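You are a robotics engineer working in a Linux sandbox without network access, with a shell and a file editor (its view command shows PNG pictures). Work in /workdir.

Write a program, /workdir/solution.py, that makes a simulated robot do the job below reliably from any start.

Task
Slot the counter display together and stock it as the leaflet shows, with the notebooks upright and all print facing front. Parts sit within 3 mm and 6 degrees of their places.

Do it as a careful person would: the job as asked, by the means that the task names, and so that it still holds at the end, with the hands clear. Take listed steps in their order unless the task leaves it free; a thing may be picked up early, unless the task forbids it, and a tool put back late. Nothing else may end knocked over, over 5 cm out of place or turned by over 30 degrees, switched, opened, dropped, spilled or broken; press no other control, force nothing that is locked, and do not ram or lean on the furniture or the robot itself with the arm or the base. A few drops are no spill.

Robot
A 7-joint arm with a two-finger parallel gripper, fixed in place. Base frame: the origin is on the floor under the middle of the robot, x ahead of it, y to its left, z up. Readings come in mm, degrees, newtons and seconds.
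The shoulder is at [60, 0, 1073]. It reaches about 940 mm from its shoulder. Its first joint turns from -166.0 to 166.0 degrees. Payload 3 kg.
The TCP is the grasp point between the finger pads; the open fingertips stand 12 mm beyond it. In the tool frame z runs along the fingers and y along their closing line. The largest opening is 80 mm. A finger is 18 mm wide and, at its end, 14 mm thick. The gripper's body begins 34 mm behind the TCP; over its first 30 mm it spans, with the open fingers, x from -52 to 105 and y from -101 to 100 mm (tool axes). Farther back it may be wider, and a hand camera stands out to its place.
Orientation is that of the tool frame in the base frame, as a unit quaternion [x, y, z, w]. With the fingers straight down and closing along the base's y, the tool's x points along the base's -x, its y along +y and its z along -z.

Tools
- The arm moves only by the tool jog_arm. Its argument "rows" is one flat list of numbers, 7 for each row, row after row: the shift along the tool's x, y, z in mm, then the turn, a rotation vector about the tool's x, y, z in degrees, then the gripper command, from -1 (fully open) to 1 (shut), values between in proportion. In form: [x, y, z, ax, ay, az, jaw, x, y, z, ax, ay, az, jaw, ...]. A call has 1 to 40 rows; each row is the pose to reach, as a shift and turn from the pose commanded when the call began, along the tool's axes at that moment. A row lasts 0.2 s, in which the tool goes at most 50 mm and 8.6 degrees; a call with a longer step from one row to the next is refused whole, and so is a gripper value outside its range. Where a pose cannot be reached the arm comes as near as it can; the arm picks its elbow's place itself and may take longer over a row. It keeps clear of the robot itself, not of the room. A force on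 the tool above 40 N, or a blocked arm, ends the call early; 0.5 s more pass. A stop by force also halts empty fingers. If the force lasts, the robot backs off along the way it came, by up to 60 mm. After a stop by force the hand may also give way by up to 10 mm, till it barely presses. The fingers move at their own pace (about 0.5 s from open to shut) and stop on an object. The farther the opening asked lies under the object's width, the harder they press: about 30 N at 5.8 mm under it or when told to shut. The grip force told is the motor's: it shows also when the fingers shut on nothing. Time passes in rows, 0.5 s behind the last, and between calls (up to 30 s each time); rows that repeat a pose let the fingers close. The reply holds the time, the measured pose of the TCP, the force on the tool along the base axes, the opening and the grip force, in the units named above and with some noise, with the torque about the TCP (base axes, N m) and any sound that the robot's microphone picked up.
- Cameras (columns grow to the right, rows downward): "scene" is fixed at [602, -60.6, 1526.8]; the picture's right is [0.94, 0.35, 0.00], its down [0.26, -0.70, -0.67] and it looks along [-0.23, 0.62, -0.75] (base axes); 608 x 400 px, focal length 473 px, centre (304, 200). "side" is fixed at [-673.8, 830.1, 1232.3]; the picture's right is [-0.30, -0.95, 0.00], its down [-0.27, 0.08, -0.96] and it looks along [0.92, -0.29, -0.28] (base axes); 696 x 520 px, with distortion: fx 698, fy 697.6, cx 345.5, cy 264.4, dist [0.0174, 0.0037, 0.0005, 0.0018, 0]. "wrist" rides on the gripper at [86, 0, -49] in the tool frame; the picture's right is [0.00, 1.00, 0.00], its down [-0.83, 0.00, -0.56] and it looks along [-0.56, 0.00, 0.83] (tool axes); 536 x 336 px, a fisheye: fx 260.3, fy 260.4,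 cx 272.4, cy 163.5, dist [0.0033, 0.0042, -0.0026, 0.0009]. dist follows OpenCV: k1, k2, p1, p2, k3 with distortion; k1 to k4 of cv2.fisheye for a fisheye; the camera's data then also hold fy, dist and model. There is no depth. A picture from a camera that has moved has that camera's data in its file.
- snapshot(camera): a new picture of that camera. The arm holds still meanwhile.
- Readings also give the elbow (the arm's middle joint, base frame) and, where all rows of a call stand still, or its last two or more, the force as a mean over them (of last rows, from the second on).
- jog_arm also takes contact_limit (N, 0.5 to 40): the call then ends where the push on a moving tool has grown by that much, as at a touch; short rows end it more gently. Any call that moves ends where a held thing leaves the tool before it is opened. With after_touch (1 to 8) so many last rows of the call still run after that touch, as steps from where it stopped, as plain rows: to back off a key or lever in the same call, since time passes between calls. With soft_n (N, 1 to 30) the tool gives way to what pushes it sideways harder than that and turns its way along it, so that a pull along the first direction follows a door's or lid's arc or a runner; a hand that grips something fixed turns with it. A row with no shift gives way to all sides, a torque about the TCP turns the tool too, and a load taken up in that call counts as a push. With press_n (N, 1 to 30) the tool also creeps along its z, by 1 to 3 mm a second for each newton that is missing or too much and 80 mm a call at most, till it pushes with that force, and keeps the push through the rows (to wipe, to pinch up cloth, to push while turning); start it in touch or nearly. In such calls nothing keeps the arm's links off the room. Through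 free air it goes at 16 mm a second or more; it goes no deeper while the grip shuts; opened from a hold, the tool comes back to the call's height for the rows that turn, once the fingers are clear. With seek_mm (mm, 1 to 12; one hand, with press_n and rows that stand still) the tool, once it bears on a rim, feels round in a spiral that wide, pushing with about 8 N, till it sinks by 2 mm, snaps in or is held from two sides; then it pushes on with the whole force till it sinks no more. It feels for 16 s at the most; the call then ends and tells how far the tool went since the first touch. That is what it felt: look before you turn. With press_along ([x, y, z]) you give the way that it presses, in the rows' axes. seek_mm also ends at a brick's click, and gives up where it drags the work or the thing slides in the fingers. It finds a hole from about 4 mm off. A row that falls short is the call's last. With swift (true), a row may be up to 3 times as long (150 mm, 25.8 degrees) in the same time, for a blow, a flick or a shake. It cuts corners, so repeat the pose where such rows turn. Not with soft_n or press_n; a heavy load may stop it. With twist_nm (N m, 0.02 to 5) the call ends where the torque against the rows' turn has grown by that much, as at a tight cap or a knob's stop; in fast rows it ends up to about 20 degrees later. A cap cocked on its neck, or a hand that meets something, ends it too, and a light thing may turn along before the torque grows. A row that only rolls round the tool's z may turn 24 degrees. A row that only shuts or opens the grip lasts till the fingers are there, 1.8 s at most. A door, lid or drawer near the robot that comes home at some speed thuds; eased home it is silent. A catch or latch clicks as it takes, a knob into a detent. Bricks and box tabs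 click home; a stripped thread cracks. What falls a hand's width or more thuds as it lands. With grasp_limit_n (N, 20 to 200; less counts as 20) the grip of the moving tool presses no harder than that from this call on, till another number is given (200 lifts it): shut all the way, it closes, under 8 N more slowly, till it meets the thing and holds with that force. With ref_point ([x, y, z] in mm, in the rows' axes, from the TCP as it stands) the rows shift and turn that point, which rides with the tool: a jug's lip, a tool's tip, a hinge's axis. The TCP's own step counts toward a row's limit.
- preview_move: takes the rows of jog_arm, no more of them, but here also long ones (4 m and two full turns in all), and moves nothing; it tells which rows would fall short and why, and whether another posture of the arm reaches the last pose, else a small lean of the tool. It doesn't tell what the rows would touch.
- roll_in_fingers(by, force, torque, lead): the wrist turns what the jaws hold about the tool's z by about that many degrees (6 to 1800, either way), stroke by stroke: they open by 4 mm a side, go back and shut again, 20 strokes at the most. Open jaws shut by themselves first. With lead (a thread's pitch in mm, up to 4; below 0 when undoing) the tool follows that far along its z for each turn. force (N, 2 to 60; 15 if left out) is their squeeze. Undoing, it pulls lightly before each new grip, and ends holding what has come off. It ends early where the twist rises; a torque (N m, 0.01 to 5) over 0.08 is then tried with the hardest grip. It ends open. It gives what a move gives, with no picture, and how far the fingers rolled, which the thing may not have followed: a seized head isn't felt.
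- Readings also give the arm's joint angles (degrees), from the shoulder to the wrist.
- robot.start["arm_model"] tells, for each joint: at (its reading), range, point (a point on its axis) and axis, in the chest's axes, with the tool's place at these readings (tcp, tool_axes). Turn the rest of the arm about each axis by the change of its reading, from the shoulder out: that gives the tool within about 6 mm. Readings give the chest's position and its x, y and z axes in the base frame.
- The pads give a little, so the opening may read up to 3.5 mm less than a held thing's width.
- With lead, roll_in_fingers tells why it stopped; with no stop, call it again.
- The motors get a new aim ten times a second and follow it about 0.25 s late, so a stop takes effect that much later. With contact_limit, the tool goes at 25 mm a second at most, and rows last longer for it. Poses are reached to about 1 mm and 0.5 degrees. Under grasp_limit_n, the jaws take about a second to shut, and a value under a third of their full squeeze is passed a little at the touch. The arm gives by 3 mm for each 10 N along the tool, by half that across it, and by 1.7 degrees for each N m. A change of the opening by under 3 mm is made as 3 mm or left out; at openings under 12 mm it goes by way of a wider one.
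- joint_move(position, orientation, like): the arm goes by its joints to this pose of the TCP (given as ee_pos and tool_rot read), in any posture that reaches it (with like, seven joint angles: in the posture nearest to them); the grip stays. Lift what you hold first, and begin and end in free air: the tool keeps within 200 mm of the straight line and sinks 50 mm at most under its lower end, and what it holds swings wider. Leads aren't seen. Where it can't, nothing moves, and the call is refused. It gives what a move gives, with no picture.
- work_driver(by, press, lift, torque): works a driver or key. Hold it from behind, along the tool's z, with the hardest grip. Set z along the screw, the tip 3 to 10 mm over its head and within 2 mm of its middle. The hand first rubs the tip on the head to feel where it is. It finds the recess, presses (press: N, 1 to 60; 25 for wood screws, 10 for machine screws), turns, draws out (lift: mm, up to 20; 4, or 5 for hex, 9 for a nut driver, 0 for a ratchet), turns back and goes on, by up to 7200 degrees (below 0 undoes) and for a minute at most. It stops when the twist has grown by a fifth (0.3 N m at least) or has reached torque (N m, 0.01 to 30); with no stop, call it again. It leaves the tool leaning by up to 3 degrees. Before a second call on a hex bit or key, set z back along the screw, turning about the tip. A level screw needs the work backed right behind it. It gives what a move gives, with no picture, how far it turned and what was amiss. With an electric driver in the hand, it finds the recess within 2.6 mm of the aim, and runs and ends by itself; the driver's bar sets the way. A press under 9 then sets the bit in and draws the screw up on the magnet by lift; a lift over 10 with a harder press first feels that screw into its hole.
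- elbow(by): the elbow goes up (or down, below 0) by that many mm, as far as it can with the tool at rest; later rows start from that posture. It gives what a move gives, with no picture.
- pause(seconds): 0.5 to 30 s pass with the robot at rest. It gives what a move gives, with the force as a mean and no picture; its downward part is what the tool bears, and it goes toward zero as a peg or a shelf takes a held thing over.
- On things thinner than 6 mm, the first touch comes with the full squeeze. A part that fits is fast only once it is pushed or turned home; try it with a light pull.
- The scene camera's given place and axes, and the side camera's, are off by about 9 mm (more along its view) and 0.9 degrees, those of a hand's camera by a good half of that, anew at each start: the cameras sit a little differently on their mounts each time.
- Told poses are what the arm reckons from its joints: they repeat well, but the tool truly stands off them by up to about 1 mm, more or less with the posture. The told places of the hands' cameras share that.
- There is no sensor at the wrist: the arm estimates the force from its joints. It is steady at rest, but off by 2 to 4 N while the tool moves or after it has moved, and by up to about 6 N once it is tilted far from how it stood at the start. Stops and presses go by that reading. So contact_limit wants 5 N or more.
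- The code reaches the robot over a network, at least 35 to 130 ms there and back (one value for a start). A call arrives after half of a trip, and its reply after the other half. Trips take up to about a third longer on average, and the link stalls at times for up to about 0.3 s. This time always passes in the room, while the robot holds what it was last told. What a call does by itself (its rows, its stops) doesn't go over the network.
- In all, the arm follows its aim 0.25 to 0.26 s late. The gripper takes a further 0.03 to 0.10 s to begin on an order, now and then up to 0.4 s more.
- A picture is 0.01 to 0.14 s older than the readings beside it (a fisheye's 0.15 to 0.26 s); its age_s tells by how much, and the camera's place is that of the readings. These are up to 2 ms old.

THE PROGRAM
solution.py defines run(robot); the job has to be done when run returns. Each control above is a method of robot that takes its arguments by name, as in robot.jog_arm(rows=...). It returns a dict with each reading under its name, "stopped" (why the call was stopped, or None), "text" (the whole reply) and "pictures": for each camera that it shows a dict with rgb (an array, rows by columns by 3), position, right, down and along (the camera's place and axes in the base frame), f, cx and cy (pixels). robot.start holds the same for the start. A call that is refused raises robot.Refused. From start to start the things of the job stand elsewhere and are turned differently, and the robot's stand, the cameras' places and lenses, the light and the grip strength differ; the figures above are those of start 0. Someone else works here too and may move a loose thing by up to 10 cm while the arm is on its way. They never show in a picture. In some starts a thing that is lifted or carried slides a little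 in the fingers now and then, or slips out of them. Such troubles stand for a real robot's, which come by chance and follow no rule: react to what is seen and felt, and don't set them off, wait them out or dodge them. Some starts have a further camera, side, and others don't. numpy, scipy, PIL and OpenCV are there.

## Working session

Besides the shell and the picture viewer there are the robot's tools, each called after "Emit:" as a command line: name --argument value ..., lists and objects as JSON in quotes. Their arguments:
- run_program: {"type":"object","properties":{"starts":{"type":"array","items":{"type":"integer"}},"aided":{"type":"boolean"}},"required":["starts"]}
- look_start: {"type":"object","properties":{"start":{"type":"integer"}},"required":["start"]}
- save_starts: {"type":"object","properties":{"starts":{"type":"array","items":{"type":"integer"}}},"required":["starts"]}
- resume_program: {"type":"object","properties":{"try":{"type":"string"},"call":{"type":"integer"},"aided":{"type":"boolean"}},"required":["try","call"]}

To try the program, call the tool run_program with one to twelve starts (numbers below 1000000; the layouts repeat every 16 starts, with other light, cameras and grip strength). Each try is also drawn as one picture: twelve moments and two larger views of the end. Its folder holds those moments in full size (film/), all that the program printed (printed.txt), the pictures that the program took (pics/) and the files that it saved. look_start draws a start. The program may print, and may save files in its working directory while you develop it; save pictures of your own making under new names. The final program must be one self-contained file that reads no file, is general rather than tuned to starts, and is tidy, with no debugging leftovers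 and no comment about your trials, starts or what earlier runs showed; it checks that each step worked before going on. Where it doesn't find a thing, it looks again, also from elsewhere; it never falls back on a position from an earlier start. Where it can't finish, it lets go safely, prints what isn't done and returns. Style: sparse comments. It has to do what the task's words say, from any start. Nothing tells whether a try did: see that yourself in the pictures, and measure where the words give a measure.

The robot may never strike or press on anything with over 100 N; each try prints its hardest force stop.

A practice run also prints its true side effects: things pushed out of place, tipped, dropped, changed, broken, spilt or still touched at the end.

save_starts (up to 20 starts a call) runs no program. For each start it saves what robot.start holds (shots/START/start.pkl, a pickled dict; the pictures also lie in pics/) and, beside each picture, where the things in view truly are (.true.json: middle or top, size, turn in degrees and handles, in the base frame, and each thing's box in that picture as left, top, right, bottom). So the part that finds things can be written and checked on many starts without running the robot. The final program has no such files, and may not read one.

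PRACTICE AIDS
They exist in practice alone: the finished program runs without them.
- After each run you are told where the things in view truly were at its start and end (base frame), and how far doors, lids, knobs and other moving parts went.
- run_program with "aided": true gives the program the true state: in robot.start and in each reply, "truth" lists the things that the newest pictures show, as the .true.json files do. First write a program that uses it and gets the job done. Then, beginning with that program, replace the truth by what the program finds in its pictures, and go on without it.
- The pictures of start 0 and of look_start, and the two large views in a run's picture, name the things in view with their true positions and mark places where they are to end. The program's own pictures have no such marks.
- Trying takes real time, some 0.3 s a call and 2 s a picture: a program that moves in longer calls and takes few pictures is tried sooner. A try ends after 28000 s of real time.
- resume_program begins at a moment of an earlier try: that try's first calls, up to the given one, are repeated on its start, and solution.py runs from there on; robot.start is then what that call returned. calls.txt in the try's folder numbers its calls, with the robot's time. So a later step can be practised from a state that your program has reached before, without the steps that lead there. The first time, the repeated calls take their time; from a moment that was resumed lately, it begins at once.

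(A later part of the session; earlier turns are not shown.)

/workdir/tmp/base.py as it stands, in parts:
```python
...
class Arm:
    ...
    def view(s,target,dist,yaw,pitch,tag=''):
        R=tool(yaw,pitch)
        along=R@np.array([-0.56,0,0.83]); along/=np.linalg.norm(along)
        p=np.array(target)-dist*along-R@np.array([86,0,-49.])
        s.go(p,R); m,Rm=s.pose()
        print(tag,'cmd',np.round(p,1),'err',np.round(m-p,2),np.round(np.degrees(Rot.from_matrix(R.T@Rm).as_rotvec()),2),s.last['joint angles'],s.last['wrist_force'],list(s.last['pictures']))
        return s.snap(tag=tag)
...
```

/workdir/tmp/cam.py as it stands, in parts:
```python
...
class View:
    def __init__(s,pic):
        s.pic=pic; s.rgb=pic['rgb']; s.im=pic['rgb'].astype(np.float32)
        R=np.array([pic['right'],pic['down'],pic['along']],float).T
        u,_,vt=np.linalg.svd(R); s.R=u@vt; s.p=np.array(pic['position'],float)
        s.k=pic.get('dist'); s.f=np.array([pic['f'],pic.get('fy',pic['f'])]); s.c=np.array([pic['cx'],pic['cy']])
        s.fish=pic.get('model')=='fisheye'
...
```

View /workdir/tmp/a.png

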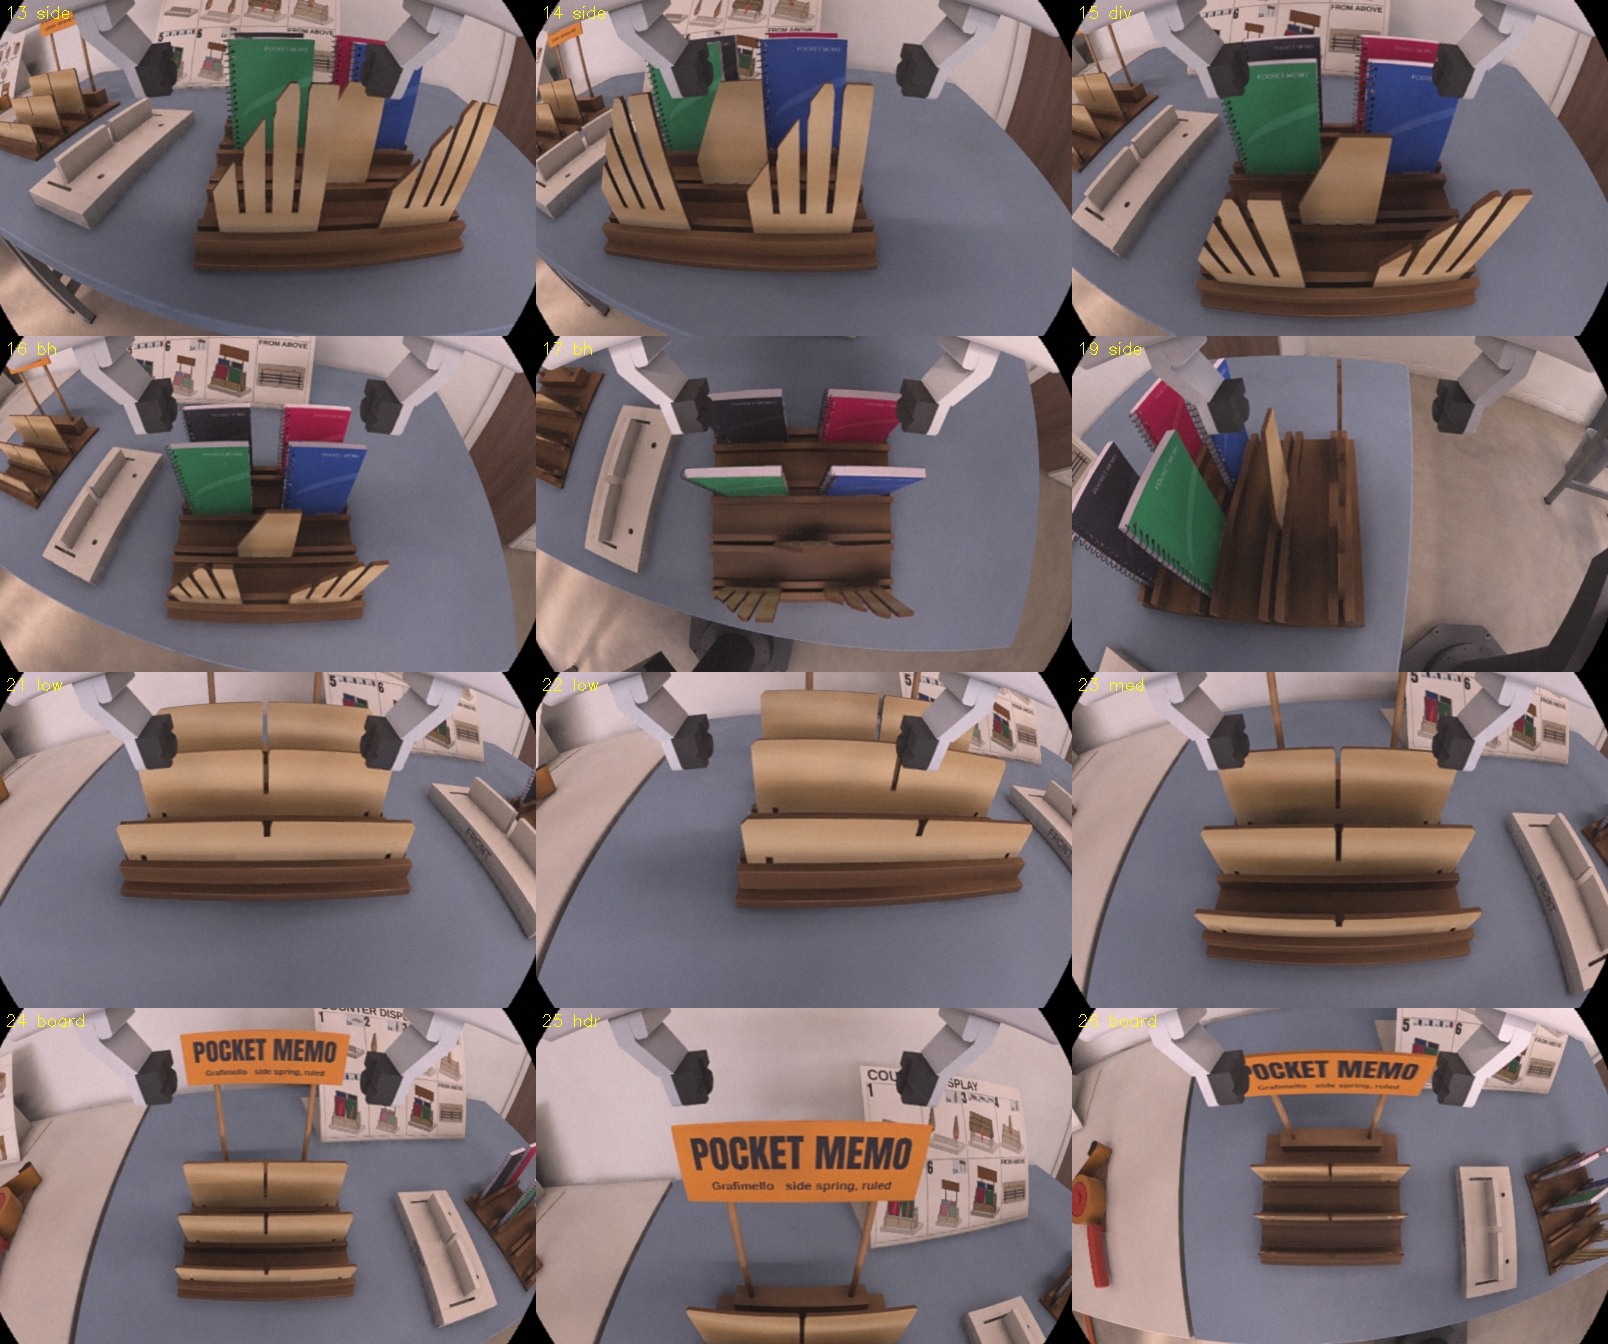

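```bash
mkdir -p /workdir/dev && cd /workdir/dev && cat > p1_geo.py <<'EOF'
"""Slots the counter display together and stocks it, guided by the wrist camera.

Lengths are mm and angles degrees. A part's own frame has x along its width, y through
its thickness (print faces -y) and z up from its foot.
"""
import itertools

import cv2
import numpy as np
from scipy.ndimage import gaussian_filter1d
from scipy.spatial import ConvexHull
from scipy.spatial.transform import Rotation

TABLE = 740.0
SHOULDER = np.array([60.0, 0.0, 1073.0])

# Colours as they look beside the table's, which gives the white balance.
COLOURS = {
    "table": (110, 122, 146), "plinth": (205, 192, 180), "slot": (45, 40, 38), "face": (190, 158, 112),
    "edge": (100, 72, 50), "holder": (88, 60, 42), "orange": (220, 132, 50), "post": (165, 122, 80),
    "green": (50, 140, 92), "blue": (50, 78, 160), "red": (165, 35, 78), "black": (48, 48, 58),
    "pages": (195, 188, 190), "wire": (45, 48, 55), "paper": (205, 198, 192), "pad": (50, 50, 52),
    "finger": (150, 150, 158),
}
MATERIALS = list(COLOURS)
PALETTE = np.array(list(COLOURS.values()), np.float32)


# ---------------------------------------------------------------- poses

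def pose(shift=(0, 0, 0), turn=(0, 0, 0)):
    m = np.eye(4)
    m[:3, :3] = Rotation.from_rotvec(np.asarray(turn, float), degrees=True).as_matrix()
    m[:3, 3] = shift
    return m


def standing(x, y, z, yaw=0.0):
    return pose((x, y, z), (0, 0, yaw))


def inverse(m):
    return np.linalg.inv(m)


def carry(m, points):
    return np.asarray(points, float) @ m[:3, :3].T + m[:3, 3]


def twist(m):
    return np.r_[m[:3, 3], Rotation.from_matrix(m[:3, :3]).as_rotvec(degrees=True)]


def heading(m):
    return np.degrees(np.arctan2(m[1, 0], m[0, 0]))


def bearing(p):
    return np.degrees(np.arctan2(p[1] - SHOULDER[1], p[0] - SHOULDER[0]))


def radius(p):
    return np.hypot(p[0] - SHOULDER[0], p[1] - SHOULDER[1])


def polar(azimuth, r, z):
    a = np.radians(azimuth)
    return np.array([SHOULDER[0] + r * np.cos(a), SHOULDER[1] + r * np.sin(a), z])


def wrap(angle):
    return (angle + 180) % 360 - 180


def unit(v):
    return v / (np.linalg.norm(v, axis=-1, keepdims=True) + 1e-9)


# ---------------------------------------------------------------- shapes

class Solid:
    """A convex piece; its faces across y have one material, the others another."""
    PLANES = 14

    def __init__(self, corners, face, rim=None):
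        self.corners = np.array(corners, float)
        equations = ConvexHull(self.corners).equations
        planes = equations[np.unique(equations.round(3) + 0.0, axis=0, return_index=True)[1]]
        on = np.abs(self.corners @ planes[:, :3].T + planes[:, 3]) < 1e-3
        self.edges = [(self.corners[i], self.corners[j])
                      for i, j in itertools.combinations(range(len(on)), 2) if (on[i] & on[j]).sum() > 1]
        self.planes = planes[np.arange(self.PLANES) % len(planes)]
        self.material = np.where(np.abs(self.planes[:, 1]) > 0.99, MATERIALS.index(face), MATERIALS.index(rim or face))


def plate(outline, y=(-2, 2), face="face", rim="edge"):
    return Solid([(x, side, z) for x, z in outline for side in y], face, rim)


def block(x, y, z, face, rim=None):
    return Solid(list(itertools.product(x, y, z)), face, rim)


def peg(x, y, rings, material, sides=12):
    turns = (np.arange(sides) + 0.5) * 2 * np.pi / sides
    return Solid([(x + r * np.cos(a), y + r * np.sin(a), z) for r, z in rings for a in turns], material)


def mirrored(outline):
    return [[(side * x, z) for x, z in outline] for side in (-1, 1)]


SLOT_X, SLOT_Y, HOLE_X, HOLE_Y, PLINTH_TOP = 90.0, -13.0, 60.0, 32.0, 22.0
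PITCH, GAP = 17.0, 2.25
POST_Y = 5.75


def plinth_shape():
    top = (PLINTH_TOP - 1, PLINTH_TOP + 0.02)
    solids = [block((-112, 112), (-55, 55), (0, PLINTH_TOP), "plinth")]
    for s in (-1, 1):
        solids += [block((s * 5, s * 84), (-9.5, 0.5), (PLINTH_TOP, 52), "plinth"),
                   block((s * SLOT_X - 2.3, s * SLOT_X + 2.3), (SLOT_Y - 25.3, SLOT_Y + 25.3), top, "slot"),
                   peg(s * HOLE_X, HOLE_Y, [(4.3, z) for z in top], "slot")]
    return solids


def side_shape():
    a, b = PITCH - GAP, PITCH + GAP
    return [plate(outline) for outline in (
        [(-23.5, 0), (23.5, 0), (25, 1.5), (25, 14), (-25, 14), (-25, 1.5)],
        [(-34, 14), (34, 14), (34, 34), (-34, 34)],
        [(-34, 34), (-b, 34), (-b, 68), (-b - 1, 72.6), (-34, 52)],
        [(-a, 34), (-GAP, 34), (-GAP, 93), (-GAP - 1, 98), (1 - a, 82.4), (-a, 76)],
        [(GAP, 34), (a, 34), (a, 113), (a - 1, 118), (10, 118), (GAP + 1, 107.9), (GAP, 102)],
        [(b, 34), (34, 34), (34, 118), (b + 1, 118), (b, 113)])]


def cross_shape(height):
    a, b = SLOT_X - GAP, SLOT_X + GAP
    outlines = [[(1 - a, 0), (a - 1, 0), (a, 4), (a, 20), (-a, 20), (-a, 4)],
                [(-104, 20), (104, 20), (104, 36), (-104, 36)]]
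    outlines += mirrored([(b + 1, 0), (104, 0), (104, 20), (b, 20), (b, 4)])
    outlines += mirrored([(GAP, 36), (104, 36), (104, height - 5), (99, height), (GAP + 1, height), (GAP, height - 4)])
    return [plate(outline) for outline in outlines]


def divider_shape():
    a, b = PITCH - GAP, PITCH + GAP
    outlines = [[(-30, 16), (30, 16), (30, 105), (0, 105), (-30, 40)]]
    outlines += mirrored([(b + 1, 0), (30, 0), (30, 16), (b, 16), (b, 4)])
    outlines += mirrored([(GAP + 1, 0), (a - 1, 0), (a, 4), (a, 16), (GAP, 16), (GAP, 4)])
    return [plate(outline) for outline in outlines]


def notebook_shape(colour):
    return [block((-36.5, 40.5), (-4, 4), (0, 127), colour, "pages")]


def header_shape():
    solids = [block((-95, 95), (-2 - POST_Y, 2 - POST_Y), (178, 244), "orange")]
    for x in (-HOLE_X, HOLE_X):
        solids += [peg(x, 0, [(3.9, 4), (3.9, 214)], "post", 8), peg(x, 0, [(2, 0), (3.9, 4)], "post", 8)]
    return solids


def holder_shape(grooves):
    solids = [block((-112, 112), (-110, 110), (0, 8), "holder")]
    for y, width in grooves:
        solids += [block((-108, 108), (y + s * width / 2, y + s * (width / 2 + 6)), (8, 24), "holder") for s in (-1, 1)]
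    return solids


def leaflet_shape():
    lean = pose(turn=(-30, 0, 0))
    return [Solid(carry(lean, list(itertools.product((-200, 200), (0, 3), (0, 305)))), "paper")]


def finger_shape(opening):
    solids = []
    for s in (-1, 1):
        g = opening / 2
        solids += [block((-9, 9), (s * g, s * (g + 14)), (-9, 12), "pad"),
                   Solid([(x, s * (g + y), z) for x in (-11, 11) for y, z in ((3, -9), (15, -9), (12, -34), (30, -34))],
                         "finger")]
    return solids


class Body:
    """A rigid thing, posed in its parent's frame."""

    def __init__(self, name, solids, parent=None, local=None):
        self.name, self.parent, self.local = name, parent, local
        self.reshape(solids)

    def reshape(self, solids):
        self.solids = solids
        self.planes = np.array([s.planes for s in solids])
        self.material = np.array([s.material for s in solids])
        self.corners = np.vstack([s.corners for s in solids])
        points, tangents = [], []
        for a, b in (edge for s in solids for edge in s.edges):
            length = np.linalg.norm(b - a)
            count = int(np.ceil(length / 6)) + (3 < length < 6)
            if length > 1.5:
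                points += [a + (b - a) * (k + 1) / (count + 1) for k in range(count)]
                tangents += [(b - a) / length] * count
        self.points, self.tangents = np.array(points), np.array(tangents)

    @property
    def world(self):
        return self.local if self.parent is None else self.parent.world @ self.local

    def within(self, other):
        return self is other or (self.parent is not None and self.parent.within(other))

    def attach(self, parent):
        self.local, self.parent = inverse(parent.world) @ self.world, parent


def cast(bodies, origin, rays):
    """Follows unit rays to the first surface: its distance, body, material and normal."""
    down = np.minimum(rays[:, 2], -1e-3)
    depth = (TABLE - origin[2]) / down
    owner, material = np.full(len(rays), -1), np.zeros(len(rays), int)
    normal = np.tile([0.0, 0.0, 1.0], (len(rays), 1))
    for index, body in enumerate(bodies):
        m = body.world
        start, along = carry(inverse(m), origin), rays @ m[:3, :3] + 1e-12
        t0, t1 = (body.corners.min(0) - start) / along, (body.corners.max(0) - start) / along
        near = np.flatnonzero(np.maximum(np.minimum(t0, t1).max(1), 0) <= np.maximum(t0, t1).min(1))
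        if not len(near):
            continue
        slope = np.einsum("ni,spi->nsp", along[near], body.planes[..., :3])
        t = -(body.planes[..., :3] @ start + body.planes[..., 3]) / slope
        entries = np.where(slope < 0, t, -np.inf)
        entry = entries.max(2)
        entry[(entry <= 0) | (entry > np.where(slope > 0, t, np.inf).min(2))] = np.inf
        solid, row = entry.argmin(1), np.arange(len(near))
        first = entry[row, solid] < depth[near]
        hit, solid, row = near[first], solid[first], row[first]
        face = entries[row, solid].argmax(1)
        depth[hit], owner[hit], material[hit] = entry[row, solid], index, body.material[solid, face]
        normal[hit] = body.planes[solid, face, :3] @ m[:3, :3].T
    return depth, owner, material, normal


class Scene:
    """What is known of the work place."""

    def __init__(self):
        self.plinth = Body("plinth", plinth_shape())
        self.book_holder = Body("book holder", holder_shape([(-90, 4.6), (-35, 4.6), (24, 11), (89, 11)]))
        self.board_holder = Body("board holder", holder_shape([(-90, 4.6), (-35, 4.6), (25, 4.6)])
                                 + [block((-80, 80), (77, 103), (8, 40), "holder")])
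        self.leaflet = Body("leaflet", leaflet_shape())
        self.hand = Body("hand", finger_shape(80))
        books, boards = self.book_holder, self.board_holder
        self.sides = [Body("side board", side_shape(), books, standing(x, -90, 8)) for x in (-58, 58)]
        self.divider = Body("divider", divider_shape(), books, standing(0, -35, 8))
        self.notebooks = [Body(colour + " notebook", notebook_shape(colour), books, standing(x, y, 8))
                          for colour, x, y in (("green", -57, 24), ("blue", 57, 24), ("black", -57, 89), ("red", 57, 89))]
        self.boards = [Body(name + " cross board", cross_shape(height), boards, standing(0, y, 8))
                       for name, height, y in (("low", 48, -90), ("medium", 74, -35), ("tall", 100, 25))]
        self.header = Body("header", header_shape(), boards, standing(0, 90, 8))
        self.parts = self.sides + self.boards + [self.divider] + self.notebooks + [self.header]
        self.bases = [self.plinth, books, boards, self.leaflet]

    def known(self):
        return [b for b in self.bases + self.parts + [self.hand]
                if b.local is not None and (b.parent is None or b.parent.local is not None)]

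    def group(self, base):
        return [b for b in self.bases + self.parts if b.within(base)]
EOF
cat > p2_vis.py <<'EOF'


# ---------------------------------------------------------------- seeing

class Lens:
    """The wrist camera's error on its mount, as a pose in the camera's frame."""

    def __init__(self):
        self.local = np.eye(4)


class View:
    """One picture of the wrist camera, with the pose of the hand that took it."""

    def __init__(self, picture, lens, hand, opening):
        self.image = picture["rgb"].astype(np.float32)
        self.lens, self.hand, self.opening = lens, hand, opening
        self.told = pose(picture["position"])
        u, _, vt = np.linalg.svd(np.array([picture["right"], picture["down"], picture["along"]], float).T)
        self.told[:3, :3] = u @ vt
        self.focal = np.array([picture["f"], picture.get("fy", picture["f"])])
        self.centre = np.array([picture["cx"], picture["cy"]])
        self.dist = picture["dist"]

    @property
    def camera(self):
        return self.told @ self.lens.local

    def project(self, points):
        q = carry(inverse(self.camera), points)
        r = np.hypot(q[..., 0], q[..., 1]) + 1e-9
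        angle = np.arctan2(r, q[..., 2])
        bent = angle * np.polyval(list(self.dist[::-1]) + [1], np.minimum(angle, 1.3) ** 2)
        return q[..., :2] * (bent / r)[..., None] * self.focal + self.centre

    def inside(self, uv, margin=4):
        height, width = self.image.shape[:2]
        in_circle = np.linalg.norm((uv - self.centre) / self.focal, axis=-1) < 1.02
        return in_circle & (uv > margin).all(-1) & (uv < (width - 1 - margin, height - 1 - margin)).all(-1)

    def sample(self, uv, image=None):
        uv = uv.astype(np.float32)
        return cv2.remap(self.image if image is None else image, uv[..., 0], uv[..., 1], cv2.INTER_LINEAR,
                         borderMode=cv2.BORDER_REPLICATE)


class Edges:
    """The edges that some bodies should show in a view, and the picture's profile across each."""
    STEP = 0.25

    def __init__(self, scene, view, bodies, reach):
        self.view, self.bodies = view, bodies
        if scene.hand.opening != view.opening:
            scene.hand.reshape(finger_shape(view.opening))
        scene.hand.local, scene.hand.opening = view.hand, view.opening
        eye = view.camera[:3, 3]
        self.owner = np.concatenate([np.full(len(b.points), k) for k, b in enumerate(bodies)])
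        self.local = np.vstack([b.points for b in bodies])
        tangent = np.vstack([b.tangents @ b.world[:3, :3].T for b in bodies])
        points = self.points()
        across = np.cross(unit(points - eye), tangent)
        keep = np.flatnonzero(view.inside(view.project(points)) & (np.linalg.norm(across, axis=1) > 0.15))
        points, across, tangent = points[keep], unit(across[keep]), tangent[keep]
        distance = np.linalg.norm(points - eye, axis=1)

        known, colours, seen = scene.known(), [], np.zeros(len(keep), bool)
        for side in (-1, 1):
            depth, _, material, normal = cast(known, eye, unit(points + side * 0.01 * across - eye))
            seen |= np.abs(depth - distance) < 1.5
            distance = np.where(depth < distance - 1.5, np.nan, distance)
            rays = unit(unit(points - eye) + side * 0.9 / view.focal[0] * across)
            _, _, material, normal = cast(known, eye, rays)
            colours.append(PALETTE[material] * (0.78 + 0.22 * normal[:, 2:].clip(-0.5, 1)))
        change = colours[1] - colours[0]
        contrast = np.linalg.norm(change, axis=1) / ((colours[0] + colours[1]).mean(1) / 2 + 15)
        use = seen & ~np.isnan(distance) & (contrast > 0.2)
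        self.owner, self.local = self.owner[keep[use]], self.local[keep[use]]
        points, across, tangent, change, contrast = points[use], across[use], tangent[use], change[use], contrast[use]
        self.weight = np.minimum(contrast / 0.8, 1)
        self.uv = view.project(points)
        along = unit(view.project(points + 0.1 * tangent) - self.uv)
        self.normal = along[:, ::-1] * (-1, 1)
        self.normal *= np.sign(((view.project(points + 0.1 * across) - self.uv) * self.normal).sum(1))[:, None]
        self.offsets = np.arange(-reach - 3, reach + 3.01, self.STEP)
        self.slope = self.strength = np.zeros((0, len(self.offsets)))
        if len(points):
            track = self.uv[:, None] + self.offsets[:, None] * self.normal[:, None]
            profile = sum(view.sample(track + k * along[:, None]) for k in (-0.8, 0, 0.8)) / 3
            gradient = gaussian_filter1d(profile, 0.6 / self.STEP, axis=1, order=1) / self.STEP
            level = gaussian_filter1d(profile.mean(2), 1.5 / self.STEP, axis=1) + 15
            self.slope = (gradient * unit(change)[:, None]).sum(2)
            agreement = (self.slope / (np.linalg.norm(gradient, axis=2) + 1e-3)).clip(0, 1)
            self.strength = (self.slope * agreement / level / contrast[:, None] / 0.2).clip(0, 1) * view.inside(track, 1)

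    def points(self):
        points = np.zeros_like(self.local)
        for k, body in enumerate(self.bodies):
            points[self.owner == k] = carry(body.world, self.local[self.owner == k])
        return points

    def shifts(self):
        return ((self.view.project(self.points()) - self.uv) * self.normal).sum(1)

    def jacobian(self, thing, pivot):
        """Pixels across each edge for each mm and degree that a body, or the lens, moves in its frame."""
        points = self.points()
        if isinstance(thing, Lens):
            frame, follows = self.view.camera, -np.ones(len(points))
        else:
            frame, follows = thing.world @ pose(pivot), np.array([b.within(thing) for b in self.bodies])[self.owner]
        here = self.view.project(points)
        slopes = np.stack([((self.view.project(points + 0.01 * axis) - here) * self.normal).sum(1) * 100
                           for axis in frame[:3, :3].T], 1)
        arms = carry(inverse(frame), points)
        return np.c_[slopes, np.radians(np.cross(arms, slopes))] * follows[:, None]

    def match(self, window):
        """The nearest fitting edge in the picture for each point: its offset and how sure it is."""
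        slope, expected = self.slope, self.shifts()
        peak = np.zeros(slope.shape, bool)
        peak[:, 1:-1] = (slope[:, 1:-1] >= slope[:, :-2]) & (slope[:, 1:-1] > slope[:, 2:])
        away = (self.offsets - expected[:, None]) / window
        best = (peak * self.strength * np.exp(-away ** 2 / 2) * (np.abs(away) < 2)).argmax(1).clip(1, slope.shape[1] - 2)
        row = np.arange(len(best))
        a, b, c = (slope[row, best + k] for k in (-1, 0, 1))
        found = self.offsets[best] + self.STEP * (0.5 * (a - c) / np.minimum(a - 2 * b + c, -1e-6)).clip(-1, 1)
        sure = self.strength[row, best] * peak[row, best] * (np.abs(away[row, best]) < 2)
        return found, np.where(sure > 0.2, sure, 0)

    def support(self, body=None):
        """The share of the expected edges that the picture shows where they should be."""
        found, sure = self.match(1.0)
        weight = self.weight * (1 if body is None else self.owner == self.bodies.index(body))
        good = (sure > 0.25) & (np.abs(found - self.shifts()) < 0.9)
        return (weight * good).sum() / (weight.sum() + 2)


def nudge(thing, step, pivot=(0, 0, 0)):
    thing.local = thing.local @ pose(pivot) @ pose(step[:3], step[3:]) @ pose(-np.asarray(pivot))


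def search(scene, view, body, spans, pivot=(0, 0, 0), reach=24):
    """Moves a body to where its edges fit best, within spans of shift and turn."""
    edges = Edges(scene, view, scene.group(body), reach)
    if len(edges.uv) < 8:
        return
    pick = np.linspace(0, len(edges.uv) - 1, min(len(edges.uv), 500)).astype(int)
    jacobian = edges.jacobian(body, pivot)[pick]
    pixels = np.sqrt((jacobian ** 2).mean(0)) * spans
    axes = [np.linspace(-s, s, 2 * int(np.clip(np.ceil(n / 0.9), 1, 14)) + 1) if s else [0] for s, n in zip(spans, pixels)]
    steps = np.array(list(itertools.product(*axes)), np.float32)
    strength = gaussian_filter1d(edges.strength[pick], 0.5 / edges.STEP, axis=1) * edges.weight[pick, None]
    strength[:, [0, -1]] = 0
    index = np.rint((steps @ jacobian.T.astype(np.float32) - edges.offsets[0]) / edges.STEP).astype(np.int32)
    score = strength[np.arange(len(pick)), index.clip(0, len(edges.offsets) - 1)].sum(1)
    score *= 1 - 0.04 * np.linalg.norm(steps / np.maximum(spans, 1e-6), axis=1)
    nudge(body, steps[score.argmax()], pivot)


def refine(scene, views, freedom, windows=(2.0, 1.0, 0.7), pivots=None):
    """Fits poses to the edges in the views. freedom gives each thing's likely error in shift and turn."""
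    things = list(freedom)
    pivots = [(pivots or {}).get(t, (0, 0, 0)) for t in things]
    bodies = [b for b in scene.known() if any(b.within(t) for t in things) and b is not scene.hand]
    sigma = np.maximum(np.concatenate([freedom[t] for t in things]), 1e-4)
    total = np.zeros(len(sigma))
    for window in windows:
        sets = [Edges(scene, view, bodies, 2 * window + 1) for view in views]
        jacobian = np.vstack([np.hstack([e.jacobian(t, p) for t, p in zip(things, pivots)]) for e in sets])
        matches = [e.match(window) for e in sets]
        gap = np.concatenate([found for found, _ in matches])
        weight = np.concatenate([sure * e.weight for (_, sure), e in zip(matches, sets)])
        step = np.zeros(len(sigma))
        for _ in range(6):
            w = weight / (1 + ((gap - jacobian @ step) / (0.5 * window)) ** 2) / 0.6 ** 2
            normal = jacobian.T @ (jacobian * w[:, None]) + np.diag(sigma ** -2)
            step = np.linalg.solve(normal, jacobian.T @ (w * gap) - total / sigma ** 2)
        total += step
        for thing, pivot, part in zip(things, pivots, step.reshape(-1, 6)):
            nudge(thing, part, pivot)
    return sets, np.sqrt(np.diag(np.linalg.inv(normal))).reshape(-1, 6)
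EOF
cat > lib.py <<'EOF'
import pickle,os,sys,time
D=os.path.dirname(os.path.abspath(__file__))
for f in sorted(os.listdir(D)):
    if f[0]=='p' and f[1].isdigit() and f.endswith('.py'): exec(compile(open(D+'/'+f).read(),f,'exec'))
np.set_printoptions(precision=2,suppress=True,linewidth=200)
def load(d): return pickle.load(open('/workdir/runs/'+d+'/log.pkl','rb'))
def things(l):
    T=l['truth']; return T['things'] if isinstance(T,dict) else T
def hand_of(l):
    m=np.eye(4); m[:3,:3]=Rotation.from_quat(l['q']).as_matrix(); m[:3,3]=l['p']; return m
def set_truth(sc,T):
    for t in T:
        c=t['centre']; P=standing(c[0],c[1],TABLE,t['yaw'])
        if t['name']=='display plinth': sc.plinth.local=P
        if t['name']=='divider': sc.book_holder.local=P@standing(0,35,0)
        if t['name']=='medium cross board': sc.board_holder.local=P@standing(0,35,0)
def draw(view,e,sc=3,crop=None,found=True):
    im=cv2.resize(view.image.astype(np.uint8)[...,::-1],None,fx=sc,fy=sc,interpolation=cv2.INTER_CUBIC)
    if e is not None:
        f,s=e.match(1.0); sh=e.shifts()
        for uv,n,a,b,c in zip(e.uv,e.normal,f,s,sh):
            p=(uv+n*c+.5)*sc-.5
            col=(0,255,0) if b>.25 and abs(a-c)<.9 else (0,0,255)
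            cv2.circle(im,(int(p[0]*16),int(p[1]*16)),16,col,-1,cv2.LINE_AA,4)
    im=im[::-1,::-1]
    if crop: im=im[crop[1]*sc:crop[3]*sc,crop[0]*sc:crop[2]*sc]
    return np.ascontiguousarray(im)
def montage(ims,cols,name='/workdir/tmp/a.png'):
    h=max(i.shape[0] for i in ims); w=max(i.shape[1] for i in ims)
    ims=[np.pad(i,((0,h-i.shape[0]),(0,w-i.shape[1]),(0,0))) for i in ims]
    while len(ims)%cols: ims.append(ims[0]*0)
    cv2.imwrite(name,np.vstack([np.hstack(ims[i:i+cols]) for i in range(0,len(ims),cols)]))
FLAT=np.array([10,10,0,0,0,5.])
EOF
sed -i 's/        self.hand = Body("hand", finger_shape(80))/        self.hand = Body("hand", finger_shape(80))\n        self.hand.opening = 80/' p1_geo.py
cat > t1.py <<'EOF'
from lib import *
L=load('004_start14'); sc=Scene(); lens=Lens(); set_truth(sc,things(L[13])); set_truth(sc,things(L[21]))
V=[View(l['pic'],lens,hand_of(l),80) for l in L if l['cam']=='wrist']
t=time.time()
s,c=refine(sc,V[5:13],{sc.plinth:FLAT,lens:[4,4,4,.7,.7,.7]},(4,3,2,1,.7)); print(time.time()-t)
print(twist(lens.local),twist(sc.plinth.local),c,[round(e.support(),2) for e in s])
for b,vs in((sc.book_holder,V[13:21]),(sc.board_holder,V[21:28])):
    s,c=refine(sc,vs,{b:FLAT}); print(twist(b.local),[round(e.support(),2) for e in s])
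ims=[draw(V[i],Edges(sc,V[i],sc.known()[:-1],3),2,(90,0,490,336)) for i in (17,19,26,27)]
montage(ims,2)
pickle.dump((lens.local,[b.local for b in sc.bases]),open('s14.pkl','wb'))
EOF
python t1.py
```

```text
0.4292311668395996
[ 2.92  1.48 -2.8   0.05  0.03  0.14] [ 321.64  446.23  740.     -0.      0.   -138.73] [[0.03 0.02 0.   0.   0.   0.03]
 [0.12 0.09 0.04 0.03 0.03 0.03]] [np.float64(0.99), np.float64(0.99), np.float64(0.89), np.float64(0.96), np.float64(0.94), np.float64(0.88), np.float64(0.98), np.float64(0.88)]
[501.97 274.38 740.    -0.     0.   -34.06] [np.float64(0.73), np.float64(0.63), np.float64(0.54), np.float64(0.7), np.float64(0.62), np.float64(0.63), np.float64(0.52), np.float64(0.65)]
[191.78 698.24 740.    -0.     0.   -49.89] [np.float64(0.7), np.float64(0.64), np.float64(0.71), np.float64(0.74), np.float64(0.54), np.float64(0.53), np.float64(0.59)]
```

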